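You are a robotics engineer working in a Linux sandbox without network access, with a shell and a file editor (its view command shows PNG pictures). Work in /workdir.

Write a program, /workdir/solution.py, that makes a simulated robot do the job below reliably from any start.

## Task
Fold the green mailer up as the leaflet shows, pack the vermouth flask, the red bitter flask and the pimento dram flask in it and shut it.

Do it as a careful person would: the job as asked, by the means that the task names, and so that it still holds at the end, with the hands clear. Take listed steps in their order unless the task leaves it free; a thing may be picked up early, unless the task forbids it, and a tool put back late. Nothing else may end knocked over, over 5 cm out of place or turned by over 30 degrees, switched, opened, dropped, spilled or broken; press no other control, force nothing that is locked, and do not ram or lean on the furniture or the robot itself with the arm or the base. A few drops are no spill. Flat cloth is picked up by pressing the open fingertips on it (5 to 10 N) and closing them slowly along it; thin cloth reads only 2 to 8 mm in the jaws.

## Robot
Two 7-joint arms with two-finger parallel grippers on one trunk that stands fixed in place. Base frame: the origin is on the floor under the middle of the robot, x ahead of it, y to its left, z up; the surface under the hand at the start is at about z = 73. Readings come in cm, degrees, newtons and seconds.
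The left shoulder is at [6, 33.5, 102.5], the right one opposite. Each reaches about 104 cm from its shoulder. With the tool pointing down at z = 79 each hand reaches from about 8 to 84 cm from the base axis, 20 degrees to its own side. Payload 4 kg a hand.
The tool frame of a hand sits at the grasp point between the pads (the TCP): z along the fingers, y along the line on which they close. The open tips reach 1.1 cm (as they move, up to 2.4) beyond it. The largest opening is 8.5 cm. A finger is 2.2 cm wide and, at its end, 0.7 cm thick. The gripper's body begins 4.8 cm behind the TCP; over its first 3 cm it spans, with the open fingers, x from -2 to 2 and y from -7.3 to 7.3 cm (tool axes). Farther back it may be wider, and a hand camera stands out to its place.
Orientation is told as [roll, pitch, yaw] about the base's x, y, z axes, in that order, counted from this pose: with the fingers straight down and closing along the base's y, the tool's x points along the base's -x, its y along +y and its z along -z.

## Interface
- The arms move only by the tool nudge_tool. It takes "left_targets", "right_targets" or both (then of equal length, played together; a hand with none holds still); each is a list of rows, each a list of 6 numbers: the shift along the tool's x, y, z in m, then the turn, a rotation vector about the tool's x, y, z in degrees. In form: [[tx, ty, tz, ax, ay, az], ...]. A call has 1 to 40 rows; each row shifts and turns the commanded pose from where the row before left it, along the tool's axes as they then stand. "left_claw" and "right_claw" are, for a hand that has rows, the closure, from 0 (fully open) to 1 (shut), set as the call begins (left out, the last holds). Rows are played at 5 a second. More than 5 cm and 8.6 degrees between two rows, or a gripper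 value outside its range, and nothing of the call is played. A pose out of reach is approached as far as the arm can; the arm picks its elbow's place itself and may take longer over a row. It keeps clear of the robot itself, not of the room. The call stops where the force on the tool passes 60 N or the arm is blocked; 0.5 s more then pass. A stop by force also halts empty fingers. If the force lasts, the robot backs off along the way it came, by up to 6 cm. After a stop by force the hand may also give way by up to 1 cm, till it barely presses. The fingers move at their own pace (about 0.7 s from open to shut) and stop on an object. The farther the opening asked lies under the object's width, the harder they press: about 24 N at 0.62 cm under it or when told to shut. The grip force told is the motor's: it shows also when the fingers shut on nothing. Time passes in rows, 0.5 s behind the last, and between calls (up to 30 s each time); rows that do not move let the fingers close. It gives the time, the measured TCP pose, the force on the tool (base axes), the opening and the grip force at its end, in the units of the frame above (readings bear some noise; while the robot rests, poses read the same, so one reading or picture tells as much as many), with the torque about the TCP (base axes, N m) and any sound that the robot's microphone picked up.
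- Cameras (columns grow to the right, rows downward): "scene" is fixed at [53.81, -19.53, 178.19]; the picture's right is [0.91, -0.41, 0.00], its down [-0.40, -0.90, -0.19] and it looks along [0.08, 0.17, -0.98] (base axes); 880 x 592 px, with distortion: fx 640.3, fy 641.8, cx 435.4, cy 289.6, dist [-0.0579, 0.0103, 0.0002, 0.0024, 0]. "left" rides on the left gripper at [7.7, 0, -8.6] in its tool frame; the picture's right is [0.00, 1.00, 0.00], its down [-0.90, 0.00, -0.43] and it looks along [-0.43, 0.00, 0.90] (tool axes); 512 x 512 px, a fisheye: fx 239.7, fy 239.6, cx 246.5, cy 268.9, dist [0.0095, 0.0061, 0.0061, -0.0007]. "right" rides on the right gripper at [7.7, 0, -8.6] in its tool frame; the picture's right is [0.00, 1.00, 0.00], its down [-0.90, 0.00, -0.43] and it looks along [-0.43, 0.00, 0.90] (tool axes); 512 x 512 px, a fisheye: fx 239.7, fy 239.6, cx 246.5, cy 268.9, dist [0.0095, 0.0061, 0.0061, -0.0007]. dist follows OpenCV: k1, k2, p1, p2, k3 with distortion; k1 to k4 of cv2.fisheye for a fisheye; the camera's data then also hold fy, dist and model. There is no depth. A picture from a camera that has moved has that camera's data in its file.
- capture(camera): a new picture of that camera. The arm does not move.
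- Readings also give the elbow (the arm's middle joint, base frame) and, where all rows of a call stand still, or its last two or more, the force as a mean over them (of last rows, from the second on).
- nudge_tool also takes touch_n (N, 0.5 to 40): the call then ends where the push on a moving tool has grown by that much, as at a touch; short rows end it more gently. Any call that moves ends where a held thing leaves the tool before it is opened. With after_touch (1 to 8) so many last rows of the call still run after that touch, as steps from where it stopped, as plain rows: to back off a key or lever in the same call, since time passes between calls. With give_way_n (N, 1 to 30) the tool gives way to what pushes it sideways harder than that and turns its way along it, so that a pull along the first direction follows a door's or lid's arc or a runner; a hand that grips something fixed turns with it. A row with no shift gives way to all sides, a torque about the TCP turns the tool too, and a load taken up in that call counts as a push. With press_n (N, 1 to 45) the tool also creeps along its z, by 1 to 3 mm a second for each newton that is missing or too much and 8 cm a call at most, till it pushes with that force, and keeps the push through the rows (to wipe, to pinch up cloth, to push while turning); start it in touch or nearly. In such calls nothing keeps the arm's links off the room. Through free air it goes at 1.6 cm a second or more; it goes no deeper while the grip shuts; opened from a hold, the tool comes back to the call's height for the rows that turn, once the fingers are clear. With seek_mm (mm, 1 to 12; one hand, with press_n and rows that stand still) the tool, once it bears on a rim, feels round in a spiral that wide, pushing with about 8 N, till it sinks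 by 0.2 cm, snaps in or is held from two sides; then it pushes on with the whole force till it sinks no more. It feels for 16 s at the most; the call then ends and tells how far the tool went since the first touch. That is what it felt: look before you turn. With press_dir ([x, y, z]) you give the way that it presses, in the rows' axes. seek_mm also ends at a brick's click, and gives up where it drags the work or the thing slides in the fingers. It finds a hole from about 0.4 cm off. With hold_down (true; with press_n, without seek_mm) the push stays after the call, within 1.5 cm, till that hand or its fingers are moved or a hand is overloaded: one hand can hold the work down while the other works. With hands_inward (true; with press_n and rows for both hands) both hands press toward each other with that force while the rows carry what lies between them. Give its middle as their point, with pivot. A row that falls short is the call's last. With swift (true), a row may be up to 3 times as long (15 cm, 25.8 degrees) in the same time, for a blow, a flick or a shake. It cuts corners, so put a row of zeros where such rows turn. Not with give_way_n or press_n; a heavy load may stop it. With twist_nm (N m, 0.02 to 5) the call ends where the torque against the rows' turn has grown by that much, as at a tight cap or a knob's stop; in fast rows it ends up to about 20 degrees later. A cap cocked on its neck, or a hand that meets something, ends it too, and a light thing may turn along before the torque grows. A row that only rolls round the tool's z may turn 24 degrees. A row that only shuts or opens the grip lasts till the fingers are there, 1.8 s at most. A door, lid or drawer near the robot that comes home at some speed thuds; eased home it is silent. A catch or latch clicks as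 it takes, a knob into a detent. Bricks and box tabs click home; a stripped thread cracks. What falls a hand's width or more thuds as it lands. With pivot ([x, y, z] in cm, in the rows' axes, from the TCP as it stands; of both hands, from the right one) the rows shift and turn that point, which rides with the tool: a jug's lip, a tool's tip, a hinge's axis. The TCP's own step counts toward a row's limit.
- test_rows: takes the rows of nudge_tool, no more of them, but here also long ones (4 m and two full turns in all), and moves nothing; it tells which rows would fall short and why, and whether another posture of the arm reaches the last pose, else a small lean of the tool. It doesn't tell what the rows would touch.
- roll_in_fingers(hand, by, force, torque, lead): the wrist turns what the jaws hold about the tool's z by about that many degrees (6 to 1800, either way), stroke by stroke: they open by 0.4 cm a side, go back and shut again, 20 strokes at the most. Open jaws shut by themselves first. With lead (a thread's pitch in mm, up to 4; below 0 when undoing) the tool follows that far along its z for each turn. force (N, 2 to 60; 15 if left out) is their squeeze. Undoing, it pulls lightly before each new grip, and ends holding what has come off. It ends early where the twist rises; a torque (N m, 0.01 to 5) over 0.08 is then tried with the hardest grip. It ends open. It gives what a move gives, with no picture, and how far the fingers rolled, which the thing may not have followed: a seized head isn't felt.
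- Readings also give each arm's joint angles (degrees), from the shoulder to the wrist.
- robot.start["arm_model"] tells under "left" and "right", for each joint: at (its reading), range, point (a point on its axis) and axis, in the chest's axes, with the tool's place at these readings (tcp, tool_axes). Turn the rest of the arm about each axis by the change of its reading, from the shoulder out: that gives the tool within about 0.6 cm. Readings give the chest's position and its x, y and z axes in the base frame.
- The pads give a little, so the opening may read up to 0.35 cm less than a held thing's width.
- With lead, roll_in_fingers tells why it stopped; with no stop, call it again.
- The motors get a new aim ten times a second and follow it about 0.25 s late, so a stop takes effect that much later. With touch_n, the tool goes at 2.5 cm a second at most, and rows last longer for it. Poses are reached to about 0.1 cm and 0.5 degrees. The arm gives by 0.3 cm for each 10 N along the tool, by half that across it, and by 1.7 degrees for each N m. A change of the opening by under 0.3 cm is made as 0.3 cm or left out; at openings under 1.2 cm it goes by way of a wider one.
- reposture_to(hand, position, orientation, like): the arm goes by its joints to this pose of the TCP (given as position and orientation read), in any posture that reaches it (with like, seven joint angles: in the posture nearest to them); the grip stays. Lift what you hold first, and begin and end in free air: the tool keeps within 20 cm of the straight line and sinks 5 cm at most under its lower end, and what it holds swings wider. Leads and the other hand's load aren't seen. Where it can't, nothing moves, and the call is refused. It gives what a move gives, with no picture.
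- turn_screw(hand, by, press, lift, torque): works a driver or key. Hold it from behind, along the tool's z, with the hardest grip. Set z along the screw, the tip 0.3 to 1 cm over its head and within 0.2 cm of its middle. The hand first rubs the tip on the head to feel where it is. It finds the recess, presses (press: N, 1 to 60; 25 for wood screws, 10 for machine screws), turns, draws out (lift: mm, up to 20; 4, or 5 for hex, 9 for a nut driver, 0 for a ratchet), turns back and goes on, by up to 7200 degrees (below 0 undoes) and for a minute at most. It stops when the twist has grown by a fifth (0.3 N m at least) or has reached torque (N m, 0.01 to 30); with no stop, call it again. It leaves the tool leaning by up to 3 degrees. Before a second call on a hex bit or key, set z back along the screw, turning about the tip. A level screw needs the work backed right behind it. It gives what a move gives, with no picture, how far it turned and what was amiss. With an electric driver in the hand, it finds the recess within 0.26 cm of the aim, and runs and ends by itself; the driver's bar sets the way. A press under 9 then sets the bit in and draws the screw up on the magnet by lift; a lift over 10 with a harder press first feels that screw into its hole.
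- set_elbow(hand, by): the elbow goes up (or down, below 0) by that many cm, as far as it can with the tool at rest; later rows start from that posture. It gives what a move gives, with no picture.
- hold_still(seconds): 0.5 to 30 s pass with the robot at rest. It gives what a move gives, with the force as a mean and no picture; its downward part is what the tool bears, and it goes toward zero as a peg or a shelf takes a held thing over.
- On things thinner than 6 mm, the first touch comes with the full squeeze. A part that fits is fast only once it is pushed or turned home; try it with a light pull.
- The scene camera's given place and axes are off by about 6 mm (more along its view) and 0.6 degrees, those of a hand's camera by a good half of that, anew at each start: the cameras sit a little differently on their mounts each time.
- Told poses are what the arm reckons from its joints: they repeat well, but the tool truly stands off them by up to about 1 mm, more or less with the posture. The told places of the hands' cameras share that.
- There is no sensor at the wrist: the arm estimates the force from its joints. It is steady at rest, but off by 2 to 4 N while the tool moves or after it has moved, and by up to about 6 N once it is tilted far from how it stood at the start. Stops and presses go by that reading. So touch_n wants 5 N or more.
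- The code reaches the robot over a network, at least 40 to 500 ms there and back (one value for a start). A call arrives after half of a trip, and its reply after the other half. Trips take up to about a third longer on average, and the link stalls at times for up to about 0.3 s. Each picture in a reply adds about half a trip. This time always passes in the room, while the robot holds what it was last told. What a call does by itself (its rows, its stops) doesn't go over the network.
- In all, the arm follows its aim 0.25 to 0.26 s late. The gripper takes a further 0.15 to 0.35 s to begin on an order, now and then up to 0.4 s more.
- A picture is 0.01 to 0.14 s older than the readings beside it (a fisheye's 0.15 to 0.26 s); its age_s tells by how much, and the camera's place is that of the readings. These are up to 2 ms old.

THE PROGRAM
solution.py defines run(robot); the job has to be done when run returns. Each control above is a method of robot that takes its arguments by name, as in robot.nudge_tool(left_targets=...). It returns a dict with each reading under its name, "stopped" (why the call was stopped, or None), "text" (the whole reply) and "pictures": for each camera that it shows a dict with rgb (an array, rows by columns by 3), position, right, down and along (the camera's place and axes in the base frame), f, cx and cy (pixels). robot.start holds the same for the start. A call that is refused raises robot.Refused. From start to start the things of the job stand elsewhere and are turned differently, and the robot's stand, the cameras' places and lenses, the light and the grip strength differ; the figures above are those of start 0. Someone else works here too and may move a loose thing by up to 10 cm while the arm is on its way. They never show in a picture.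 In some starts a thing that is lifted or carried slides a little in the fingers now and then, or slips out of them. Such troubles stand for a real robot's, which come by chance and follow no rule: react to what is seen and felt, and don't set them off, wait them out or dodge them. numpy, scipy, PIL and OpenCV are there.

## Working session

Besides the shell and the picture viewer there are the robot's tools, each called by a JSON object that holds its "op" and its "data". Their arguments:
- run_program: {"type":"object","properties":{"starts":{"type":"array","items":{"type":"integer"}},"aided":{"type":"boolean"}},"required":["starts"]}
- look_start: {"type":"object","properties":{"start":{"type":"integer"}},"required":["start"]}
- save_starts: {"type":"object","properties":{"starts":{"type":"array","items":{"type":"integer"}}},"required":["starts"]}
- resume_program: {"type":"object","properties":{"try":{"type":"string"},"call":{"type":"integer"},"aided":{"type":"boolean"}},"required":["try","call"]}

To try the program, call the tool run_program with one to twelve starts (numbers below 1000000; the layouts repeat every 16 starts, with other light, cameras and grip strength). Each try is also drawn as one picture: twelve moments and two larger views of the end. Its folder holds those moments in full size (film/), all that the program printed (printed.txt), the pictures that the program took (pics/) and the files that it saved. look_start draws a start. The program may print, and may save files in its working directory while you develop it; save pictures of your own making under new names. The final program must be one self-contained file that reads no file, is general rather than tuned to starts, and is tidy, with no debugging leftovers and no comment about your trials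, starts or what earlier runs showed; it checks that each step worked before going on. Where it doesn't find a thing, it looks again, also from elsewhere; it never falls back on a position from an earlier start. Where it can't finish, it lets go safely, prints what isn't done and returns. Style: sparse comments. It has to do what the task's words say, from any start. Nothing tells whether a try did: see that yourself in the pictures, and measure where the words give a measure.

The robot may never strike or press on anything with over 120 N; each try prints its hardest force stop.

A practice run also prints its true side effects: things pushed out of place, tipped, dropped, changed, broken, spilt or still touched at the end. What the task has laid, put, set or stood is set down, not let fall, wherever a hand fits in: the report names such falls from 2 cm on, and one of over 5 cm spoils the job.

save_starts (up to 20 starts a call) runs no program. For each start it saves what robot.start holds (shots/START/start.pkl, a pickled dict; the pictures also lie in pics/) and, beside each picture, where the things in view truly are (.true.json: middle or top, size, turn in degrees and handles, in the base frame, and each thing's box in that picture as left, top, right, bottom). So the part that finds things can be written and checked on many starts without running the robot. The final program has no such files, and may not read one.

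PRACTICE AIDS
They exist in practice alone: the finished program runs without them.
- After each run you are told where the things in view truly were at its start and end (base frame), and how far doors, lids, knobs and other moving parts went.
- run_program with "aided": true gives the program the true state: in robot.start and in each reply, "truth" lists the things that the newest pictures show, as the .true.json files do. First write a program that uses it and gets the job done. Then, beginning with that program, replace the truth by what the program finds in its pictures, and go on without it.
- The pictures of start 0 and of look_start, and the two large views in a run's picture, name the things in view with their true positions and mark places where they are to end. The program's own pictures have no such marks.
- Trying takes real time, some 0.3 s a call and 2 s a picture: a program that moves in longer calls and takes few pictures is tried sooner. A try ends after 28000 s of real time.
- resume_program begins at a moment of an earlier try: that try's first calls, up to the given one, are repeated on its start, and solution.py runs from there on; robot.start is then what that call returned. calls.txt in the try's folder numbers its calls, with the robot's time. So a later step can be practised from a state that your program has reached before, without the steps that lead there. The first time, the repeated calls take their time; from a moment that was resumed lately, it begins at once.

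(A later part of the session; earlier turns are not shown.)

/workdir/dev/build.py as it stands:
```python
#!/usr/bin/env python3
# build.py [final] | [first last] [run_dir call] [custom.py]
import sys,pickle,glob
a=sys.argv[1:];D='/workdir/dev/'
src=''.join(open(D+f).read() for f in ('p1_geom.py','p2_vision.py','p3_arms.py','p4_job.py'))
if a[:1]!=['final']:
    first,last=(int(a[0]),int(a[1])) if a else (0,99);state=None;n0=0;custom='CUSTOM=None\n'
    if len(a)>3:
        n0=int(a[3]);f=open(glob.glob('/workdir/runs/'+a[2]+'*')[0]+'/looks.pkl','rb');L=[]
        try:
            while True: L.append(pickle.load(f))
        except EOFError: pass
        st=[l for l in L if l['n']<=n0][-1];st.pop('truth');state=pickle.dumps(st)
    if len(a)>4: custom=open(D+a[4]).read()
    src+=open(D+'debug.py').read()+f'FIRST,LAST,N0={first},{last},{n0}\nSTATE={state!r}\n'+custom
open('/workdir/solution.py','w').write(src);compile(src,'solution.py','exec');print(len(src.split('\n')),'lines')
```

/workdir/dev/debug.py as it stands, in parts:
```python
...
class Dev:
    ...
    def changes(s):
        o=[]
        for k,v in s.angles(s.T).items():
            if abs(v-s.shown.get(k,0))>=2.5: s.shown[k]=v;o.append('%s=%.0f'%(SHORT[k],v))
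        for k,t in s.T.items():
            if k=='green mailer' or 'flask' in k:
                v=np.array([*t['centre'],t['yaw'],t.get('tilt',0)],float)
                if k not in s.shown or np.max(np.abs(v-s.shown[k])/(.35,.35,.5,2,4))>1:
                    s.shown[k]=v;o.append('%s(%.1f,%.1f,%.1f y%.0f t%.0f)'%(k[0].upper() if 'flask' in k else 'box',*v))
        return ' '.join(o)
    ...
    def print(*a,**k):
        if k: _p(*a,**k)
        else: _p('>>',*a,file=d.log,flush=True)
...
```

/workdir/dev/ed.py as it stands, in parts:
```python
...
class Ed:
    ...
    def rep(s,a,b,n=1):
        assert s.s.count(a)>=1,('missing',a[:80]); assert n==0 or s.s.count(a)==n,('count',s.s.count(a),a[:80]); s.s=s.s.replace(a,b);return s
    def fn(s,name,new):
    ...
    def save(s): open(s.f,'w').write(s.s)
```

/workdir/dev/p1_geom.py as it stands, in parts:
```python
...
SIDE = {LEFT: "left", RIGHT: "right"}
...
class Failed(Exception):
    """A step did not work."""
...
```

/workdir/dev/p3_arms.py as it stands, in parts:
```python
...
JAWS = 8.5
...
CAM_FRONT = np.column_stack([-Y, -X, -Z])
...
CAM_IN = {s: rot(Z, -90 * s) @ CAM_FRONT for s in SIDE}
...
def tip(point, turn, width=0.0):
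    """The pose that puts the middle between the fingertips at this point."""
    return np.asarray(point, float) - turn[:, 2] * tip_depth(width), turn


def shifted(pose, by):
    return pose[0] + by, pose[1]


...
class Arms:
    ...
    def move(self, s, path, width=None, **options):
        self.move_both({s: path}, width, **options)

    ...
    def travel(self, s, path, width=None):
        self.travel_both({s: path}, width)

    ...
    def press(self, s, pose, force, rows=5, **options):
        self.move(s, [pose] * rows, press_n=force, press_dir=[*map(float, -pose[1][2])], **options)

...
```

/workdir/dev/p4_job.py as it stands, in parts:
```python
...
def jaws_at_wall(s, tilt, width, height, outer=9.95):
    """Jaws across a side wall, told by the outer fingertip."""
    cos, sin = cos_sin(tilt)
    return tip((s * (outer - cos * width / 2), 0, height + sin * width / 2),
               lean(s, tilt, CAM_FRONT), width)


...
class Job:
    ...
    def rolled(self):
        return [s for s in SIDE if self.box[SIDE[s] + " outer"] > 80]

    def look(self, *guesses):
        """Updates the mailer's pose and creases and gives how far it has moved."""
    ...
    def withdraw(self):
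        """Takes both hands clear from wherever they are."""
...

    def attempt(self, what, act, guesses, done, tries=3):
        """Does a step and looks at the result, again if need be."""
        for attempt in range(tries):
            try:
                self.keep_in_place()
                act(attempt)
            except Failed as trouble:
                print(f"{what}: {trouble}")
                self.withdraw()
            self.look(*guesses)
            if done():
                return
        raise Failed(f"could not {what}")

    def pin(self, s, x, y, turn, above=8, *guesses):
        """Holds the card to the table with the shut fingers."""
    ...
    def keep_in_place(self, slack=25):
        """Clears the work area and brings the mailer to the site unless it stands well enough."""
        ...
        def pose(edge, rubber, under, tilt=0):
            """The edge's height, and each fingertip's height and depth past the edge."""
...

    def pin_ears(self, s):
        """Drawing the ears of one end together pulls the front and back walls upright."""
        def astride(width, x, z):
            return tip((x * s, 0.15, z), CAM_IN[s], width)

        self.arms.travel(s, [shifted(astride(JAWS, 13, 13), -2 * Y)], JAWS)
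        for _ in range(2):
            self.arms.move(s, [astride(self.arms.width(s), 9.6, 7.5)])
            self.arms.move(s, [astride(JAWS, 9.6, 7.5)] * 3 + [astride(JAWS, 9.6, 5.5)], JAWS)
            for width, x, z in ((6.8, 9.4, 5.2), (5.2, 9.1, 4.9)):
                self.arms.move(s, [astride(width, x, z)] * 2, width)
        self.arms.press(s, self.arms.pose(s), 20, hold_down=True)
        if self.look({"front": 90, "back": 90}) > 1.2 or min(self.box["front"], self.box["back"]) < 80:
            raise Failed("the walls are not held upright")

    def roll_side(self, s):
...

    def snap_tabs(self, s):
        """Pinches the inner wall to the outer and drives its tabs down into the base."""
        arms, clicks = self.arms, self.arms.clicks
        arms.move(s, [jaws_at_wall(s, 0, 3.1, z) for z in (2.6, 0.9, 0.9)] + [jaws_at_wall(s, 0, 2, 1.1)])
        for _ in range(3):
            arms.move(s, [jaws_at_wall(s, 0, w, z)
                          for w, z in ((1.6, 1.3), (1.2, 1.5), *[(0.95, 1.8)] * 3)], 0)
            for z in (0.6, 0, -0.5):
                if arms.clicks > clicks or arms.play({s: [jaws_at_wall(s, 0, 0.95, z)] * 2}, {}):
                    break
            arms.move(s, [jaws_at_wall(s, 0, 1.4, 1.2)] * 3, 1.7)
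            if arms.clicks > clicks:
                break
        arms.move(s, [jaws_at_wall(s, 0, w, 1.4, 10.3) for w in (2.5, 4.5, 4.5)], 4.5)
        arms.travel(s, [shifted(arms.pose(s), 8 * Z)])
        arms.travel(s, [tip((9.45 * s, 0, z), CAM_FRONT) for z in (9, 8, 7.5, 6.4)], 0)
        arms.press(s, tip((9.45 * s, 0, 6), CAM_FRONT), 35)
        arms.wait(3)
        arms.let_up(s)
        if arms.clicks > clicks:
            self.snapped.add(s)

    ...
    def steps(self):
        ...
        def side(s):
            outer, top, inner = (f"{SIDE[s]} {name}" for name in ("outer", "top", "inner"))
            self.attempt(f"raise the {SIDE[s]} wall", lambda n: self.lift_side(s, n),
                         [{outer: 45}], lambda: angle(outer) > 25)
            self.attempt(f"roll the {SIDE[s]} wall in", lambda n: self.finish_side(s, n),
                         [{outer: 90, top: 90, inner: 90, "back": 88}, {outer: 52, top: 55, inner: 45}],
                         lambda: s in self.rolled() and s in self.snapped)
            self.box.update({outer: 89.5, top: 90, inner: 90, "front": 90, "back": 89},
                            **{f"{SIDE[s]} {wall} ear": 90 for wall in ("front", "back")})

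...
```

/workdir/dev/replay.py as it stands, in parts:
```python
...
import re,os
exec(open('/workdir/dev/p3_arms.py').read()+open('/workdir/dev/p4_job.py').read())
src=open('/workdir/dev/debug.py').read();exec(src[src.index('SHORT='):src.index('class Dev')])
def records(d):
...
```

```bash
cd /workdir; for d in runs/042_start9 runs/041_start0 runs/041_start8 ; do echo "--- $d"; awk '/==== step 5/,/==== step 7/' $d/log.txt | awk '/roll_side/{p=1} p{print} /## look/{if(p) exit}' | grep -v raise_side | tail -32 | cut -c1-130; done; for d in runs/034_start2 runs/034_start14; do echo "--- $d"; awk '/==== step 5/,/==== step 7/' $d/log.txt | awk '/pin_ears/{p=1} p{print} /unpin/{if(p) exit}' | cut -c1-130; done
```

```text
--- runs/042_start9
213 roll_side:1225 r 13.4,-0.1,9.4 f1,1,-2 w5.2 | ro=87 rt=4 
214 roll_side:1233 r 8.5,-0.1,6.7 f2,0,2 w5.2 | ro=90 rt=66 ri=23 
215 roll_side:1234 r 9.6,-0.1,7.3 f1,-0,0 w3.2 | rt=74 ri=16 
216 roll_side:1235 r 8.6,-0.1,6.5 f2,1,3 w3.1 | rt=85 ri=38 
217 snap_tabs:1240 r 8.7,-0.2,3.3 f-3,0,-2 w3.1 | rt=98 ri=59 
218 snap_tabs:1242 r 9.5,-0.1,4.0 f1,2,-2 w0.9 g44 | rfe=90 rbe=90 rt=70 ri=111 
219 snap_tabs:1245 r 9.5,-0.1,3.7 f7,-3,12 w0.9 g44 |  
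220 snap_tabs:1245 r 9.5,-0.1,3.7 f10,-5,24 w0.9 g44 |  
221 snap_tabs:1245 r 9.5,-0.1,3.7 f12,-7,33 w0.9 g44 |  
222 snap_tabs:1247 r 9.2,-0.2,3.4 f-2,-0,-2 w1.7 |  
223 snap_tabs:1242 r 9.4,-0.2,4.0 f-0,3,-4 w0.9 g44 |  
224 snap_tabs:1245 r 9.5,-0.1,3.5 f5,-1,10 w0.9 g44 |  
225 snap_tabs:1245 r 9.5,-0.1,3.5 f7,-4,20 w0.9 g43 |  
226 snap_tabs:1245 r 9.5,-0.1,3.5 f10,-6,30 w0.9 g43 |  
227 snap_tabs:1247 r 9.1,-0.1,3.5 f-2,1,0 w1.7 | ri=101 
228 snap_tabs:1242 r 9.5,-0.2,4.0 f-2,2,-4 w0.9 g44 | ri=112 
229 snap_tabs:1245 r 9.5,-0.1,3.5 f4,-1,9 w0.9 g44 |  
230 snap_tabs:1245 r 9.5,-0.1,3.5 f7,-6,20 w0.9 g44 |  
231 snap_tabs:1245 r 9.5,-0.1,3.5 f9,-7,30 w0.9 g44 |  
232 snap_tabs:1247 r 9.2,-0.1,3.5 f-1,1,0 w1.7 | ri=102 
233 snap_tabs:1250 r 8.1,-0.2,3.4 f0,2,-1 w4.5 | ri=90 
234 snap_tabs:1251 r 8.0,-0.2,11.5 f-1,-1,-1 w4.5 | ri=87 
235 snap_tabs:1252 r 9.5,-0.0,8.7 f-0,-0,-2 w0.0 | ri=84 
236 snap_tabs:1253 r 9.4,0.1,8.3 f9,-6,36 w0.0 | rt=78 ri=73 
237 snap_tabs:1254 | ro=88 
238 snap_tabs:1255 r 9.4,0.1,8.3 f4,-2,18 w0.0 |  
239 finish_side:1266 r 22.4,-3.2,21.6 f-0,1,0 w0.0 |  
240 unpin:787 l -9.1,0.2,7.4 f1,1,4 w5.2 | F=88 L=-3 
241 unpin:788 l -11.8,-0.8,12.6 f-1,-0,-1 w5.2 | F=78 B=78 lfe=90 lbe=91 rt=50 LEFT
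242 unpin:788 l -21.0,-2.2,22.6 f0,-1,2 w5.2 | ro=52 ri=65 
## look n=245 t=460 sup 0.97 err -0.02,0.04,0.5 B 78/? rbe 94/90 ro 50/52 rt 55/50 ri 45/65
--- runs/041_start0
200 roll_side:1225 r 13.4,0.0,9.5 f0,-1,1 w5.2 | ro=86 rt=4 
201 roll_side:1233 r 8.6,-0.0,6.8 f-1,0,2 w5.2 | ro=90 rt=74 ri=12 
202 roll_side:1235 l -9.1,0.5,7.2 f-2,-0,10 w5.3 |  
203 roll_side:1236 l -9.2,0.4,7.3 f-2,-0,7 w5.3 |  
204 roll_side:1237 r 9.7,0.0,7.5 f-1,1,3 w3.0 | rt=77 ri=8 
205 roll_side:1238 r 8.6,0.0,6.8 f3,1,6 w3.0 | ri=44 
206 snap_tabs:1243 r 8.8,0.0,3.5 f-2,1,-0 w3.0 | lfe=90 rfe=89 rbe=90 rt=87 ri=72 
207 snap_tabs:1245 r 9.4,-0.0,4.1 f-1,0,-3 w0.9 g24 | rt=69 ri=111 
208 snap_tabs:1248 r 9.4,0.0,3.7 f4,-3,12 w0.9 g24 |  
209 snap_tabs:1248 r 9.4,0.0,3.7 f7,-6,23 w0.9 g24 |  
210 snap_tabs:1248 r 9.4,0.0,3.5 f9,-7,30 w1.0 g24 | rt=75 ri=105 
211 snap_tabs:1250 r 9.2,-0.0,3.6 f0,0,-0 w1.7 |  
212 snap_tabs:1245 r 9.4,-0.0,4.1 f-1,0,-3 w1.0 g24 |  
213 snap_tabs:1248 r 9.5,0.0,3.6 f3,-3,9 w1.0 g24 |  
214 snap_tabs:1248 r 9.5,0.0,3.6 f7,-7,21 w1.0 g24 |  
215 snap_tabs:1248 r 9.5,0.0,3.5 f8,-8,28 w0.9 g24 |  
216 snap_tabs:1250 r 9.2,-0.0,3.6 f1,-0,-0 w1.7 | ri=102 
217 snap_tabs:1245 r 9.4,-0.0,4.1 f-2,-0,-3 w1.0 g24 |  
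218 snap_tabs:1248 r 9.5,-0.0,3.7 f3,-4,13 w1.0 g24 |  
219 snap_tabs:1248 r 9.5,-0.0,3.7 f6,-7,23 w1.0 g24 |  
220 snap_tabs:1248 r 9.5,0.1,3.5 f7,-8,29 w0.9 g24 | rt=79 
221 snap_tabs:1250 r 9.2,-0.1,3.6 f0,0,-0 w1.7 |  
222 snap_tabs:1253 r 9.4,-0.1,3.5 f-0,0,0 w2.6 |  
223 snap_tabs:1254 r 9.5,-0.1,11.6 f1,0,-1 w2.6 |  
224 snap_tabs:1255 r 9.4,-0.2,8.7 f1,1,0 w0.0 |  
225 snap_tabs:1256 r 9.3,-0.0,8.2 f8,-8,35 w0.0 | rt=88 ri=92  heard: click, click
226 snap_tabs:1257 | rt=92 ri=87 
227 snap_tabs:1258 r 9.3,-0.0,8.2 f3,-4,16 w0.0 |  
228 finish_side:1270 r 24.5,-3.8,21.8 f-1,1,2 w0.0 | L=-5 
229 unpin:787 l -9.2,0.2,8.0 f-1,-1,-0 w5.2 | L=-2 lbe=92 box(54.1,7.1,73.2 y-97 t0) 
230 unpin:788 l -18.9,-0.8,22.5 f-1,-1,-2 w5.2 |  
## look n=233 t=428 sup 0.97 err 0.05,-0.01,-0.5 B 87/? ro 92/90 rt 55/92 ri 45/?
--- runs/041_start8
211 roll_side:1225 r 13.5,-0.0,9.5 f2,1,1 w5.2 | ro=86 rt=4 
212 roll_side:1233 r 8.6,0.1,6.9 f1,0,4 w5.2 | ro=90 rt=57 ri=30 
213 roll_side:1235 l -9.0,0.3,7.2 f-0,2,11 w5.2 |  
214 roll_side:1236 l -9.0,0.1,7.3 f0,3,4 w5.1 |  
215 roll_side:1237 r 9.8,0.0,7.4 f2,0,3 w3.2 | ro=87 rt=65 ri=27 
216 roll_side:1238 r 8.7,0.0,6.6 f0,-0,5 w3.1 | ro=90 rt=95 
217 snap_tabs:1243 r 8.9,0.1,3.5 f-2,3,1 w3.1 | B=87 rfe=89 rbe=89 rt=98 ri=56 box(43.0,13.6,73.1 y-89 t0) 
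218 snap_tabs:1245 r 9.6,0.0,4.2 f2,-0,-1 w0.9 g36 | rt=72 ri=108 
219 snap_tabs:1248 r 9.5,0.1,4.0 f6,-4,21 w0.9 g36 |  
220 snap_tabs:1248 r 9.5,0.1,4.0 f10,-7,32 w0.9 g36 |  
221 snap_tabs:1248 r 9.5,0.1,4.0 f12,-9,40 w0.9 g35 |  
222 snap_tabs:1250 r 9.2,0.1,3.6 f1,1,2 w1.7 | rt=75 ri=104 
223 snap_tabs:1245 r 9.5,0.0,4.1 f-4,2,-3 w0.9 g36 | lfe=97 
224 snap_tabs:1248 r 9.5,0.1,3.6 f4,-2,10 w0.9 g36 | box(43.0,14.0,73.1 y-88 t0) 
225 snap_tabs:1248 r 9.5,0.1,3.6 f7,-5,21 w0.9 g35 |  
226 snap_tabs:1248 r 9.5,0.1,3.6 f9,-6,30 w0.9 g35 |  
227 snap_tabs:1250 r 9.3,0.1,3.6 f1,1,2 w1.7 | rt=78 ri=101 
228 snap_tabs:1245 r 9.5,0.0,4.1 f0,1,-3 w0.9 g36 |  
229 snap_tabs:1248 r 9.5,0.0,3.6 f2,-3,13 w0.9 g36 |  
230 snap_tabs:1248 r 9.5,0.0,3.6 f5,-4,26 w0.9 g36 |  
231 snap_tabs:1248 r 9.5,0.0,3.6 f7,-7,33 w0.9 g36 |  
232 snap_tabs:1250 r 9.3,0.0,3.6 f-1,1,1 w1.7 |  
233 snap_tabs:1253 r 9.5,0.0,3.5 f-2,1,1 w2.6 |  
234 snap_tabs:1254 r 9.5,-0.0,11.7 f-1,2,1 w2.6 |  
235 snap_tabs:1255 r 9.5,-0.1,8.8 f-1,-2,2 w0.0 |  
236 snap_tabs:1256 r 9.4,0.1,8.1 f6,-4,36 w0.0 | rt=93 ri=87  heard: click, click
237 snap_tabs:1257 |  
238 snap_tabs:1258 r 9.4,0.2,8.1 f1,-0,17 w0.0 |  
239 finish_side:1270 r 22.7,-2.6,21.9 f1,2,-1 w0.0 | F=88 L=-2 
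240 unpin:787 l -9.1,-0.0,8.2 f1,2,0 w5.1 | lfe=91 lbe=92 
241 unpin:788 l -20.7,-1.3,22.5 f-1,1,-2 w5.1 |  
## look n=244 t=454 sup 0.93 err 0.11,-0.08,0.9 B 87/? rfe 73/90 ro 90/90 rt 55/93 ri 45/87
--- runs/034_start2
172 pin_ears:1198 l -9.6,-0.0,9.1 f-0,0,0 w8.5 |  
173 pin_ears:1199 l -9.6,-0.0,7.0 f-1,-0,6 w8.6 |  
174 pin_ears:1201 l -9.4,0.0,7.3 f-1,-1,6 w6.7 | F=79 B=75 lfe=93 lbe=97 
175 pin_ears:1201 l -9.1,-0.0,7.3 f-1,-0,6 w5.5 | F=85 B=82 lfe=97 lbe=102 
176 pin_ears:1201 l -8.8,-0.0,7.1 f-0,-1,7 w3.8 | F=91 B=88 L=-3 lfe=101 lbe=106 
177 pin_ears:1202 l -8.8,0.4,6.6 f-1,3,17 w4.5 | F=85 B=92 L=-12 lfe=96 
## look n=180 t=348 sup 0.86 err 0.07,0.02,-0.6 F 85/87 B 88/92 L -7/-12 lfe 89/96 lbe 94/106
181 raise_side:1180 r 23.7,-0.1,5.9 f0,-0,-1 w0.0 |  
182 raise_side:1181 r 14.1,-0.0,11.1 f1,-1,-2 w0.0 | ro=77 
183 roll_side:1218 r 13.5,0.0,9.5 f2,0,-2 w5.2 | ro=87 rt=4 
184 roll_side:1226 r 8.6,0.0,6.9 f1,-1,2 w5.3 | ro=90 rt=58 ri=28 
185 roll_side:1228 l -8.7,0.3,6.7 f-2,1,16 w4.3 |  
186 roll_side:1229 l -8.7,-0.1,6.8 f-0,1,7 w4.1 | rt=61 
187 roll_side:1230 r 9.7,0.0,7.4 f0,-1,0 w3.2 | rt=66 ri=23 
188 roll_side:1231 r 8.6,0.1,6.7 f2,-1,4 w3.1 | rfe=96 rt=79 ri=40 
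189 roll_side:1232 r 9.0,0.0,3.4 f-2,-1,-1 w3.1 | rfe=89 rbe=90 rt=85 ri=75 
190 roll_side:1235 r 9.5,0.0,4.1 f0,-1,-5 w0.9 g26 | rt=70 ri=110 
191 roll_side:1238 r 9.5,0.0,3.7 f5,-5,13 w0.9 g26 |  
192 roll_side:1238 r 9.5,0.0,3.7 f8,-6,25 w0.9 g26 |  
193 roll_side:1238 r 9.5,0.1,3.6 f10,-8,32 w0.9 g26 | rt=77 ri=103 
194 roll_side:1240 r 9.3,0.1,3.5 f1,-0,-2 w1.7 |  
195 roll_side:1235 r 9.5,0.0,4.0 f-1,-0,-4 w0.9 g26 |  
196 roll_side:1238 r 9.5,0.0,3.7 f4,-2,12 w0.9 g26 |  
197 roll_side:1238 r 9.5,0.0,3.7 f7,-5,23 w0.9 g26 |  
198 roll_side:1238 r 9.5,0.0,3.6 f8,-7,31 w0.9 g25 | rt=80 ri=101  heard: click, click
199 roll_side:1240 r 9.3,0.0,3.6 f2,0,-1 w1.7 |  
200 roll_side:1243 r 9.5,0.1,3.6 f1,0,-2 w2.6 |  
201 roll_side:1244 r 9.5,0.0,11.6 f1,-1,-1 w2.6 |  
202 roll_side:1245 r 9.5,0.0,8.7 f-0,-0,-1 w0.0 |  
203 roll_side:1246 r 9.3,0.1,8.1 f8,-4,35 w0.0 | rt=94 ri=86 
204 roll_side:1247 |  
205 roll_side:1248 r 9.3,0.1,8.1 f3,-4,17 w0.0 |  
206 roll_side:1249 r 22.6,-2.1,21.7 f1,-3,-1 w0.0 | B=89 L=-4 
207 unpin:787 l -8.8,-0.1,7.6 f1,0,0 w4.0 | L=-2 lfe=90 lbe=93 LEFT
--- runs/034_start14
189 pin_ears:1198 l -9.6,0.1,9.0 f-1,0,-2 w8.5 |  
190 pin_ears:1199 l -9.6,0.1,7.0 f-1,0,5 w8.6 |  
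191 pin_ears:1201 l -9.4,0.0,7.3 f-2,0,5 w6.8 | F=80 B=78 lfe=90 lbe=97 
192 pin_ears:1201 l -9.2,0.1,7.4 f-1,-1,4 w5.4 | F=86 B=84 lfe=93 lbe=100 
193 pin_ears:1201 l -8.8,0.1,7.1 f-1,-0,6 w3.0 | F=91 B=88 L=-2 lbe=103 
194 pin_ears:1202 l -8.8,0.1,6.0 f-0,-1,12 w4.3 | B=91 L=-8 
## look n=197 t=472 sup 0.96 err 0.01,0.05,0.1 F 90/92 B 90/92 lfe 75/93 lbe 95/102
198 raise_side:1180 r 23.6,-0.0,5.9 f1,1,1 w0.0 |  
199 raise_side:1181 r 14.1,0.0,11.2 f0,2,0 w0.0 | ro=77 
200 roll_side:1218 r 13.4,0.0,9.4 f-0,1,1 w5.2 | ro=87 rt=4 
201 roll_side:1226 r 8.6,0.1,6.8 f-0,3,4 w5.2 | ro=91 rt=40 ri=49 
202 roll_side:1228 l -8.9,0.0,5.3 f0,-1,12 w4.5 |  
203 roll_side:1229 l -8.9,0.0,5.3 f-0,-1,15 w4.6 |  
204 roll_side:1230 r 9.7,0.1,7.5 f-1,2,4 w3.0 | rt=42 
205 roll_side:1231 r 9.1,0.1,7.0 f-1,-0,3 w3.2 | rt=58 ri=53 LEFT
206 roll_side:1231 r 8.6,-0.0,6.4 f-1,2,2 w3.1 | rt=72 
207 roll_side:1232 r 8.9,-0.1,3.4 f-4,2,-2 w3.1 | rfe=91 rbe=91 rt=98 ri=61 
208 roll_side:1235 r 9.6,-0.0,4.0 f1,2,-3 w0.9 g38 | rt=70 ri=110 
209 roll_side:1238 r 9.5,0.0,3.8 f5,-0,13 w0.9 g38 |  
210 roll_side:1238 r 9.5,0.0,3.8 f8,-4,25 w0.9 g37 |  
211 roll_side:1238 r 9.5,0.0,3.8 f10,-4,33 w0.9 g38 |  
212 roll_side:1240 r 9.2,-0.1,3.5 f-2,1,-2 w1.7 | rt=74 ri=105 
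213 roll_side:1235 r 9.4,0.0,4.0 f-2,2,-5 w0.9 g38 |  
214 roll_side:1238 r 9.5,0.0,3.5 f2,-1,8 w0.9 g38 |  
215 roll_side:1238 r 9.5,0.0,3.5 f6,-4,20 w0.9 g38 |  
216 roll_side:1238 r 9.5,0.0,3.5 f8,-6,28 w0.9 g38 |  
217 roll_side:1240 r 9.2,-0.1,3.5 f-2,1,-3 w1.7 |  
218 roll_side:1235 r 9.4,-0.0,4.0 f-3,-0,-8 w0.9 g38 | rt=76 
219 roll_side:1238 r 9.5,-0.0,3.6 f1,-3,6 w0.9 g38 |  
220 roll_side:1238 r 9.5,-0.0,3.6 f4,-5,18 w0.9 g38 |  
221 roll_side:1238 r 9.5,-0.0,3.6 f6,-7,26 w0.9 g38 | ri=103 
222 roll_side:1240 r 9.3,0.0,3.5 f-2,1,-4 w1.7 | rt=79 ri=100 
223 roll_side:1243 r 9.5,-0.0,3.5 f-3,1,-3 w2.6 |  
224 roll_side:1244 r 9.4,-0.0,11.5 f-0,1,-2 w2.6 |  
225 roll_side:1245 r 9.5,-0.1,8.6 f-2,2,1 w0.0 |  
226 roll_side:1246 r 9.3,0.0,8.1 f7,-6,35 w0.0 | rt=94 ri=86  heard: click, click
227 roll_side:1247 |  
228 roll_side:1248 r 9.2,0.1,8.1 f1,-1,16 w0.0 |  
229 roll_side:1249 r 21.8,-5.1,21.8 f-1,2,1 w0.0 | L=-4 
230 unpin:787 l -8.9,0.0,6.3 f-0,1,2 w4.1 | lfe=90 lbe=95 
```

```bash
cd /workdir; for d in runs/041_start0 runs/041_start8 ; do echo "--- $d"; awk '/==== step 6/,/==== step 7/' $d/log.txt | awk '/roll_side/{p=1} p{print} /## look/{if(p) exit}' | grep -v raise_side | tail -32 | cut -c1-130; done; ls runs/042_start9 runs/042_start9/film | head -40
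```

```text
--- runs/041_start0
262 roll_side:1225 l -13.5,0.0,9.5 f-2,-0,-2 w5.2 | lo=87 lt=4 
263 roll_side:1233 l -8.5,0.0,6.8 f0,-0,3 w5.2 | lo=90 lt=75 li=12 
264 roll_side:1237 l -9.6,0.0,7.5 f-1,-2,1 w3.0 | li=8 
265 roll_side:1238 l -8.7,0.1,6.7 f-3,-1,5 w3.0 | lt=100 li=18 
266 snap_tabs:1243 l -8.7,0.0,3.5 f2,-0,-0 w3.0 | li=59 
267 snap_tabs:1245 l -9.7,0.0,4.1 f-3,-1,0 w0.9 g24 | lbe=90 lt=72 li=108 
268 snap_tabs:1248 l -9.6,0.0,4.1 f-5,-7,21 w0.9 g24 |  
269 snap_tabs:1248 l -9.6,0.1,3.9 f-7,-8,28 w1.0 g24 | lt=81 li=100  heard: click, click
270 snap_tabs:1250 l -9.2,0.0,3.6 f-3,-0,1 w1.8 |  
271 snap_tabs:1253 l -9.4,0.1,3.6 f-0,-0,1 w2.6 |  
272 snap_tabs:1254 l -9.4,0.1,11.7 f-1,-0,-1 w2.6 |  
273 snap_tabs:1255 l -9.5,-0.1,8.7 f-1,-1,1 w0.0 |  
274 snap_tabs:1256 l -9.3,0.0,8.1 f-3,-7,34 w0.0 | lt=94 li=86 
275 snap_tabs:1257 | F=89 
276 snap_tabs:1258 l -9.3,0.0,8.1 f-1,-3,18 w0.0 |  
277 finish_side:1270 l -18.9,-1.6,21.7 f-1,-2,0 w0.0 |  
278 unpin:787 r 3.5,-0.8,2.8 f4,-2,16 w0.0 |  
279 unpin:788 r 24.5,-3.7,21.8 f0,-1,0 w0.0 |  
## look n=282 t=510 sup 0.96 err 0.01,-0.05,-0.6 B 88/? lo 90/90 lt 55/93 li 45/86
--- runs/041_start8
273 roll_side:1225 l -13.4,-0.1,9.5 f-1,1,0 w5.2 | lo=87 lt=4 
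274 roll_side:1233 l -8.6,-0.1,6.7 f1,2,2 w5.2 | lo=90 lt=74 li=12 
275 roll_side:1237 l -9.7,-0.1,7.4 f-0,3,3 w3.1 | li=9 
276 roll_side:1238 l -8.7,-0.0,6.6 f-1,1,5 w3.1 | lt=99 li=17 
277 snap_tabs:1243 l -8.9,-0.1,3.5 f3,1,1 w3.1 | li=58 
278 snap_tabs:1245 l -9.7,-0.0,3.9 f-2,5,-7 w0.9 g36 | lt=71 li=109 
279 snap_tabs:1248 l -9.7,-0.0,3.9 f-4,0,22 w0.9 g36 |  
280 snap_tabs:1248 l -9.7,-0.0,3.9 f-5,-3,36 w0.9 g36 |  
281 snap_tabs:1248 l -9.7,-0.0,3.7 f-6,-4,46 w0.9 g36 | lt=81 li=100  heard: click, click
282 snap_tabs:1250 l -9.3,-0.1,3.6 f-0,0,2 w1.7 | lbe=90 
283 snap_tabs:1253 l -9.5,-0.1,3.6 f0,1,3 w2.6 |  
284 snap_tabs:1254 l -9.5,-0.1,11.6 f0,2,-0 w2.6 |  
285 snap_tabs:1255 l -9.4,-0.1,8.8 f2,3,1 w0.0 |  
286 snap_tabs:1256 l -9.4,-0.1,8.1 f-3,-2,35 w0.0 | lt=94 li=86 
287 snap_tabs:1257 |  
288 snap_tabs:1258 l -9.4,-0.0,8.1 f0,0,12 w0.0 |  
289 finish_side:1270 l -20.9,-1.4,22.2 f0,0,-0 w0.0 |  
290 unpin:787 r 3.5,-0.9,2.8 f6,-0,16 w0.0 |  
291 unpin:788 r 22.5,-3.0,21.9 f1,1,1 w0.0 |  
## look n=294 t=541 sup 0.96 err 0.13,-0.08,-0.1 B 89/? lbe 94/90 lo 89/90 lt 55/93 li 45/87
runs/042_start9:
calls.txt
film
film.png
log.txt
looks.pkl
pics
printed.txt
solution.py

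runs/042_start9/film:
00_0s.png
01_42s.png
02_77s.png
03_124s.png
04_156s.png
05_213s.png
06_270s.png
07_352s.png
08_411s.png
09_477s.png
10_540s.png
11_587s.png
```

```bash
cd /workdir; for d in runs/042_start3 runs/042_start7 runs/042_start10 ; do echo "--- $d"; awk '/==== step 5/,/==== step 7/' $d/log.txt | grep -B7 -A4 -m1 -E "box\(.*,(7[4-9]|8[0-9]|9[0-9])\.[0-9] " | cut -c1-150; done; ls runs/042_start9/pics | tail -5; grep "## look" runs/042_start9/log.txt | sed -n 8,20p | cut -c1-100
```

```text
--- runs/042_start3
228 snap_tabs:1247 r 9.2,-0.0,3.6 f0,-1,3 w1.7 | ri=106 
229 snap_tabs:1242 r 9.5,0.0,4.0 f1,-1,-2 w0.9 g31 | ri=116 
230 snap_tabs:1245 r 9.6,0.0,3.5 f5,-3,13 w0.9 g31 |  
231 snap_tabs:1245 r 9.6,0.0,3.5 f9,-6,24 w0.9 g31 |  
232 snap_tabs:1245 r 9.6,0.0,3.5 f12,-8,34 w0.9 g31 |  
233 snap_tabs:1247 r 9.3,-0.0,3.5 f-1,-0,2 w1.7 | ri=107 
234 snap_tabs:1250 r 8.2,-0.1,3.5 f3,-2,2 w4.5 | ro=85 rt=52 ri=85 
235 snap_tabs:1251 r 8.0,-0.0,11.5 f-2,-1,-4 w5.2 g23 | lfe=85 lbe=86 lo=24 ro=76 rt=22 ri=101 box(39.6,16.1,77.2 y-88 t24) 
236 snap_tabs:1252 r 9.4,0.1,9.5 f1,-2,8 w5.0 g25 | lfe=82 lo=18 rt=8 ri=114 box(39.7,15.5,76.1 y-87 t18) 
237 snap_tabs:1253 r 9.7,-0.0,5.9 f3,-1,6 w4.7 g25 | lbe=82 lo=7 rfe=98 rbe=92 ro=81 box(39.7,16.0,74.3 y-88 t7) 
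238 snap_tabs:1254 | rfe=93 
239 snap_tabs:1255 r 9.4,-0.2,6.3 f-5,2,-2 w4.7 g30 | rfe=89 rbe=89 
--- runs/042_start7
217 snap_tabs:1247 r 9.3,0.0,3.7 f-1,-0,1 w1.7 | ri=108 
218 snap_tabs:1242 r 9.6,-0.0,4.1 f0,1,-3 w0.9 g34 | rt=62 ri=118 
219 snap_tabs:1245 r 9.7,0.0,3.7 f6,-3,14 w0.9 g34 |  
220 snap_tabs:1245 r 9.7,0.0,3.7 f9,-5,24 w0.9 g34 |  
221 snap_tabs:1245 r 9.6,0.0,3.7 f12,-7,33 w0.9 g34 |  
222 snap_tabs:1247 r 9.4,0.0,3.6 f-1,0,2 w1.7 | ri=110 
223 snap_tabs:1250 r 8.3,-0.0,3.5 f3,-2,2 w4.6 | ro=84 rt=50 ri=87 
224 snap_tabs:1251 r 8.2,-0.0,11.5 f1,-2,-3 w5.1 g19 | lfe=83 lbe=87 lo=24 ro=76 rt=21 ri=102 box(41.3,16.4,77.1 y-87 t24) 
225 snap_tabs:1252 r 9.5,0.2,9.3 f3,-2,7 w4.9 g32 | lo=17 rt=6 ri=117 box(41.5,15.9,75.9 y-87 t17) 
226 snap_tabs:1253 r 9.6,0.0,5.4 f3,-1,4 w4.7 g31 | lbe=83 lo=6 rfe=93 ro=82 ri=120 box(41.4,16.6,74.0 y-88 t5) 
227 snap_tabs:1254 | rfe=90 
228 snap_tabs:1255 r 9.3,-0.1,6.0 f-2,3,-2 w4.7 g30 |  
--- runs/042_start10
213 snap_tabs:1247 r 9.3,0.0,3.6 f1,-2,-2 w1.6 | ri=102 
214 snap_tabs:1242 r 9.5,-0.0,4.0 f0,-1,-6 w0.9 g37 | ri=111 
215 snap_tabs:1245 r 9.6,0.0,3.6 f6,-4,8 w0.9 g37 |  
216 snap_tabs:1245 r 9.6,0.0,3.6 f9,-7,20 w0.9 g36 |  
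217 snap_tabs:1245 r 9.6,0.0,3.6 f11,-9,30 w0.9 g37 |  
218 snap_tabs:1247 r 9.2,0.0,3.6 f0,0,-2 w1.8 | ri=101 
219 snap_tabs:1250 r 8.0,-0.0,3.5 f-1,-2,-0 w4.5 | lbe=102 ro=88 rt=64 ri=78 
220 snap_tabs:1251 r 8.0,-0.0,11.6 f-0,-4,-4 w4.9 g21 | lfe=81 lbe=87 lo=23 ro=80 rt=21 ri=105 box(43.0,11.4,77.0 y-81 t23) 
221 snap_tabs:1252 r 9.4,0.1,9.0 f2,-3,3 w4.5 g35 | lfe=78 lo=15 ro=84 rt=2 ri=128 box(43.2,10.9,75.6 y-81 t14) 
222 snap_tabs:1253 r 9.9,0.0,5.1 f6,-3,-1 w0.9 g37 | lfe=82 lbe=90 lo=4 ro=91 rt=53 box(43.2,12.6,73.5 y-83 t2) LEFT
223 snap_tabs:1254 | rt=58 ri=121 
224 snap_tabs:1255 r 9.7,-0.0,6.1 f1,1,-7 w1.0 g36 |  
370_scene.png
371_left.json
371_left.png
372_right.json
372_right.png
## look n=111 t=213 sup 0.98 err -0.04,0.05,0.3 B 78/?
## look n=117 t=219 sup 0.97 err -0.18,0.00,0.3 
## look n=125 t=235 sup 0.93 err -0.18,0.08,0.2 F 21/20
## look n=135 t=261 sup 0.98 err -0.01,-0.02,0.3 F 77/?
## look n=141 t=270 sup 0.97 err -0.12,0.02,0.3 
## look n=156 t=308 sup 0.98 err -0.09,0.04,0.4 F 69/? B 66/? lfe 91/90 lbe 92/91
## look n=162 t=318 sup 0.94 err -0.06,0.00,0.3 
## look n=177 t=356 sup 0.98 err -0.18,0.06,0.3 F 68/? B 68/? rfe 89/95 rbe 94/94
## look n=183 t=365 sup 0.95 err -0.16,0.04,0.2 rfe 89/95
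## look n=197 t=395 sup 0.98 err -0.17,-0.01,0.3 rfe 89/95 ro 46/44
## look n=210 t=411 sup 0.96 err -0.15,-0.04,0.3 F 91/92 B 90/91 lbe 92/96
## look n=245 t=460 sup 0.97 err -0.02,0.04,0.5 B 78/? rbe 94/90 ro 50/52 rt 55/50 ri 45/65
## look n=258 t=477 sup 0.96 err -0.05,0.09,0.4 F 91/92 B 90/92 lfe 91/96 lbe 92/101 rbe 94/90
```

```bash
cd /workdir; cat dev/ed.py
python3 - <<'E'
import sys; sys.path.insert(0,'dev')
from ed import Ed
e=Ed('dev/p4_job.py')
e.fn('pin_ears','''    def pin_ears(self, s):
        """Drawing the ears of one end together holds the front and back walls just short of upright."""
        def astride(width, x, z):
            return tip((x * s, 0.15, z), CAM_IN[s], width)

        self.arms.travel(s, [shifted(astride(JAWS, 13, 13), -2 * Y)], JAWS)
        for stages in (((6.8, 9.4, 5.2), (5.2, 9.1, 4.9)), ((6.8, 9.4, 5.2),)):
            self.arms.move(s, [astride(self.arms.width(s), 9.6, 7.5)])
            self.arms.move(s, [astride(JAWS, 9.6, 7.5)] * 3 + [astride(JAWS, 9.6, 5.5)], JAWS)
            for width, x, z in stages:
                self.arms.move(s, [astride(width, x, z)] * 2, width)
        self.arms.press(s, self.arms.pose(s), 14, hold_down=True)
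        if self.look({"front": 87, "back": 87}) > 1.2 or min(self.box["front"], self.box["back"]) < 80:
            raise Failed("the walls are not held upright")
''')
e.rep('''        arms.move(s, [jaws_at_wall(s, 0, w, 1.4, 10.3) for w in (2.5, 4.5, 4.5)], 4.5)
        arms.travel(s, [shifted(arms.pose(s), 8 * Z)])
        arms.travel(s, [tip((9.45 * s, 0, z), CAM_FRONT) for z in (9, 8, 7.5, 6.4)], 0)
''','''        # A wall that has not caught would wedge itself between half-open jaws.
        arms.move(s, [tip((10 * s, 0, 1.6), CAM_FRONT, JAWS)] * 4, JAWS)
        arms.travel(s, [shifted(arms.pose(s), 9 * Z)])
        self.look(*self.rolling_guesses(s))
        if s not in self.rolled():
            return
        arms.travel(s, [tip((9.45 * s, 0, z), CAM_FRONT) for z in (9.5, 9, 8, 7.5, 6.4)], 0)
''')
e.rep('''    def snap_tabs(self, s):''','''    def rolling_guesses(self, s):
        names = [f"{SIDE[s]} {name}" for name in ("outer", "top", "inner")]
        return {**dict.fromkeys(names, 90), "back": 88}, dict(zip(names, (52, 52, 64)))

    def snap_tabs(self, s):''')
e.rep('''                         [{outer: 90, top: 90, inner: 90, "back": 88}, {outer: 52, top: 55, inner: 45}],
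                         lambda''','''                         self.rolling_guesses(s), lambda''')
e.save()
e=Ed('dev/debug.py')
e.rep("if abs(v-s.shown.get(k,0))>=2.5:","if abs(v-s.shown.get(k,0))>=(0.9 if v>80 and k in('front','back') else 2.5):")
e.save()
E
python3 dev/build.py 5 7 042_start9 197; grep -n "def side" -A12 dev/p4_job.py
```

```text
import re
class Ed:
    def __init__(s,f): s.f='/workdir/dev/'+f;s.s=open(s.f).read()
    def rep(s,a,b,n=1):
        assert s.s.count(a)>=1,('missing',a[:80]); assert n==0 or s.s.count(a)==n,('count',s.s.count(a),a[:80]); s.s=s.s.replace(a,b);return s
    def fn(s,name,new):
        m=re.search(r'^( *)def '+name+r'\(.*?(?=^\1(?:def|class|#) |^\S|\Z)',s.s,re.S|re.M) if False else None
        L=s.s.split('\n');i=[k for k,l in enumerate(L) if re.match(r'(    )?def '+name+r'\(',l)];assert len(i)==1,(name,i);i=i[0]
        ind=len(L[i])-len(L[i].lstrip());j=i+1
        while j<len(L) and (not L[j].strip() or len(L[j])-len(L[j].lstrip())>ind): j+=1
        k=j
        while not L[k-1].strip(): k-=1
        if new: L[i:k]=new.strip('\n').split('\n')
        else: L[i:j]=[]
        s.s='\n'.join(L);return s
    def save(s): open(s.f,'w').write(s.s)
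1497 lines
826:        def side(s):
827-            outer, top, inner = (f"{SIDE[s]} {name}" for name in ("outer", "top", "inner"))
828-            self.attempt(f"raise the {SIDE[s]} wall", lambda n: self.lift_side(s, n),
829-                         [{outer: 45}], lambda: angle(outer) > 25)
830-            self.attempt(f"roll the {SIDE[s]} wall in", lambda n: self.finish_side(s, n),
831-                         [{outer: 90, top: 90, inner: 90, "back": 88}, {outer: 52, top: 55, inner: 45}],
832-                         lambda: s in self.rolled() and s in self.snapped)
833-            self.box.update({outer: 89.5, top: 90, inner: 90, "front": 90, "back": 89},
834-                            **{f"{SIDE[s]} {wall} ear": 90 for wall in ("front", "back")})
835-
836-        def wing(s):
837-            name = SIDE[s] + " wing"
838-            self.attempt(f"fold the {SIDE[s]} wing in", lambda n: self.fold_wing(s, n),Traceback (most recent call last):
  File "<stdin>", line 3, in <module>
  File "/workdir/dev/ed.py", line 3, in __init__
    def __init__(s,f): s.f='/workdir/dev/'+f;s.s=open(s.f).read()
                                                 ~~~~^^^^^
FileNotFoundError: [Errno 2] No such file or directory: '/workdir/dev/dev/p4_job.py'
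```

```bash
cd /workdir; python3 - <<'E'
import sys; sys.path.insert(0,'dev')
from ed import Ed
e=Ed('p4_job.py')
e.fn('pin_ears','''    def pin_ears(self, s):
        """Drawing the ears of one end together holds the front and back walls just short of upright."""
        def astride(width, x, z):
            return tip((x * s, 0.15, z), CAM_IN[s], width)

        self.arms.travel(s, [shifted(astride(JAWS, 13, 13), -2 * Y)], JAWS)
        for stages in (((6.8, 9.4, 5.2), (5.2, 9.1, 4.9)), ((6.8, 9.4, 5.2),)):
            self.arms.move(s, [astride(self.arms.width(s), 9.6, 7.5)])
            self.arms.move(s, [astride(JAWS, 9.6, 7.5)] * 3 + [astride(JAWS, 9.6, 5.5)], JAWS)
            for width, x, z in stages:
                self.arms.move(s, [astride(width, x, z)] * 2, width)
        self.arms.press(s, self.arms.pose(s), 14, hold_down=True)
        if self.look({"front": 87, "back": 87}) > 1.2 or min(self.box["front"], self.box["back"]) < 80:
            raise Failed("the walls are not held upright")
''')
e.rep('''        arms.move(s, [jaws_at_wall(s, 0, w, 1.4, 10.3) for w in (2.5, 4.5, 4.5)], 4.5)
        arms.travel(s, [shifted(arms.pose(s), 8 * Z)])
        arms.travel(s, [tip((9.45 * s, 0, z), CAM_FRONT) for z in (9, 8, 7.5, 6.4)], 0)
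''','''        # A wall that has not caught would wedge itself between half-open jaws.
        arms.move(s, [tip((10 * s, 0, 1.6), CAM_FRONT, JAWS)] * 4, JAWS)
        arms.travel(s, [shifted(arms.pose(s), 9 * Z)])
        self.look(*self.rolling_guesses(s))
        if s not in self.rolled():
            return
        arms.travel(s, [tip((9.45 * s, 0, z), CAM_FRONT) for z in (9.5, 9, 8, 7.5, 6.4)], 0)
''')
e.rep('''    def snap_tabs(self, s):''','''    def rolling_guesses(self, s):
        names = [f"{SIDE[s]} {name}" for name in ("outer", "top", "inner")]
        return {**dict.fromkeys(names, 90), "back": 88}, dict(zip(names, (52, 52, 64)))

    def snap_tabs(self, s):''')
e.rep('''                         [{outer: 90, top: 90, inner: 90, "back": 88}, {outer: 52, top: 55, inner: 45}],
                         lambda''','''                         self.rolling_guesses(s), lambda''')
e.fn('attempt','''    def attempt(self, what, act, guesses, done, tries=3):
        """Does a step and looks at the result, again if need be."""
        for attempt in range(tries):
            if done():
                return
            try:
                self.keep_in_place()
                act(attempt)
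            except Failed as trouble:
                print(f"{what}: {trouble}")
                self.withdraw()
            self.look(*guesses)
        if not done():
            raise Failed(f"could not {what}")
''')
e.save()
e=Ed('debug.py')
e.rep("if abs(v-s.shown.get(k,0))>=2.5:","if abs(v-s.shown.get(k,0))>=(0.9 if v>80 and k in('front','back') else 2.5):")
e.save()
E
python3 dev/build.py 5 7 042_start9 197
```

```text
1505 lines
```

{"op": "resume_program", "data": {"try": "042_start9", "call": 197, "aided": true}}

```text
start 9: the program ran to its end; ended at 548 s after 103 calls; force stops 0; side effects: none; picture: runs/043_start9/film.png
truly, at the start (base frame, cm): green mailer middle [34.4, 23.2, 73.2], turned -111.0 degrees; vermouth flask middle [39.1, -4.1, 74.1], turned 148.0 degrees; green mailer inside top [34.7, 23.0, 73.3], turned -111.0 degrees; red bitter flask middle [37.5, -16.7, 74.1], turned -71.0 degrees; pimento dram flask middle [25.8, -5.5, 74.1], turned -36.0 degrees; green mailer left back ear middle [46.7, 31.4, 73.2], turned to -0.0 degrees (shut 90.0, open 0.0); green mailer left wall top middle [40.0, 37.8, 73.2], turned to -0.0 degrees (shut 90.0, open 0.0); green mailer left inner wall middle [41.1, 40.6, 73.2], turned to 0.0 degrees (shut 90.0, open 0.0); green mailer left outer wall middle [38.9, 34.9, 73.2], turned to 0.0 degrees (shut 90.0, open 0.0); green mailer left lid wing middle [54.4, 27.0, 73.1], turned to 0.0 degrees (shut 90.0, open 0.0); green mailer left front ear middle [30.8, 37.5, 73.2], turned to -0.0 degrees (shut 90.0, open 0.0); green mailer back wall middle [42.5, 20.1, 73.2], turned to -0.1 degrees (shut 90.0, open 0.0); green mailer lid middle [50.4, 17.0, 73.1], turned to 0.0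 degrees (shut 90.0, open 0.0); green mailer right lid wing middle [46.7, 7.0, 73.1], turned to 0.0 degrees (shut 90.0, open 0.0); green mailer front wall middle [26.3, 26.3, 73.2], turned to -0.0 degrees (shut 90.0, open 0.0); green mailer tuck flap middle [58.0, 14.1, 73.2], turned to -0.0 degrees (shut 90.0, open 0.0)
truly, at the end (base frame, cm): green mailer middle [44.3, 13.7, 73.1], turned -90.0 degrees; vermouth flask middle [50.4, -21.0, 74.1], turned -90.0 degrees; green mailer inside top [44.7, 13.7, 73.3], turned -90.0 degrees; red bitter flask middle [49.7, -30.0, 74.1], turned -90.0 degrees; pimento dram flask middle [36.2, -27.0, 74.1], turned -90.0 degrees; green mailer left lid wing middle [50.4, 24.5, 84.5], turned to 0.0 degrees (shut 90.0, open 0.0); green mailer right lid wing middle [50.5, 3.0, 84.5], turned to 0.2 degrees (shut 90.0, open 0.0); green mailer left wall top middle [44.3, 23.3, 78.6], turned to 92.6 degrees (shut 90.0, open 0.0); green mailer right wall top middle [44.4, 4.2, 78.6], turned to 92.7 degrees (shut 90.0, open 0.0); green mailer left outer wall middle [44.3, 23.6, 75.9], turned to 89.5 degrees (shut 90.0, open 0.0); green mailer right outer wall middle [44.4, 3.9, 75.9], turned to 89.5 degrees (shut 90.0, open 0.0); green mailer left inner wall middle [44.3, 22.9, 75.9], turned to 86.6 degrees (shut 90.0, open 0.0); green mailer right inner wall middle [44.4, 4.6, 75.9], turned to 86.5 degrees (shut 90.0, open 0.0); green mailer tuck flap middle [50.6, 13.8, 92.5], turned to 1.0 degrees (shut 90.0, open 0.0); green mailer lid middle [50.4, 13.8, 84.4], turned to -0.9 degrees (shut 90.0, open 0.0); green mailer front wall middle [38.5, 13.7, 75.9], turned to 90.5 degrees (shut 90.0, open 0.0)
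truly, parts that move: green mailer left back ear turns from 90 (shut) to 0 (open) degrees: -0 at the start, -2.1 to 154.9 on the way, 89.5 at the end; green mailer left wall top turns from 90 (shut) to 0 (open) degrees: -0 at the start, -0.1 to 99.6 on the way, 92.6 at the end; green mailer left inner wall turns from 90 (shut) to 0 (open) degrees: 0 at the start, 0 to 108.1 on the way, 86.6 at the end; green mailer left outer wall turns from 90 (shut) to 0 (open) degrees: 0 at the start, -0.1 to 90.5 on the way, 89.5 at the end; green mailer left lid wing turns from 90 (shut) to 0 (open) degrees: 0 at the start, 0 to 0 on the way, 0 at the end; green mailer left front ear turns from 90 (shut) to 0 (open) degrees: -0 at the start, -0 to 154.2 on the way, 89.5 at the end; green mailer back wall turns from 90 (shut) to 0 (open) degrees: -0.1 at the start, -0.1 to 135.3 on the way, 89.4 at the end; green mailer lid turns from 90 (shut) to 0 (open) degrees: 0 at the start, -7.5 to 10.7 on the way, -0.9 at the end
```

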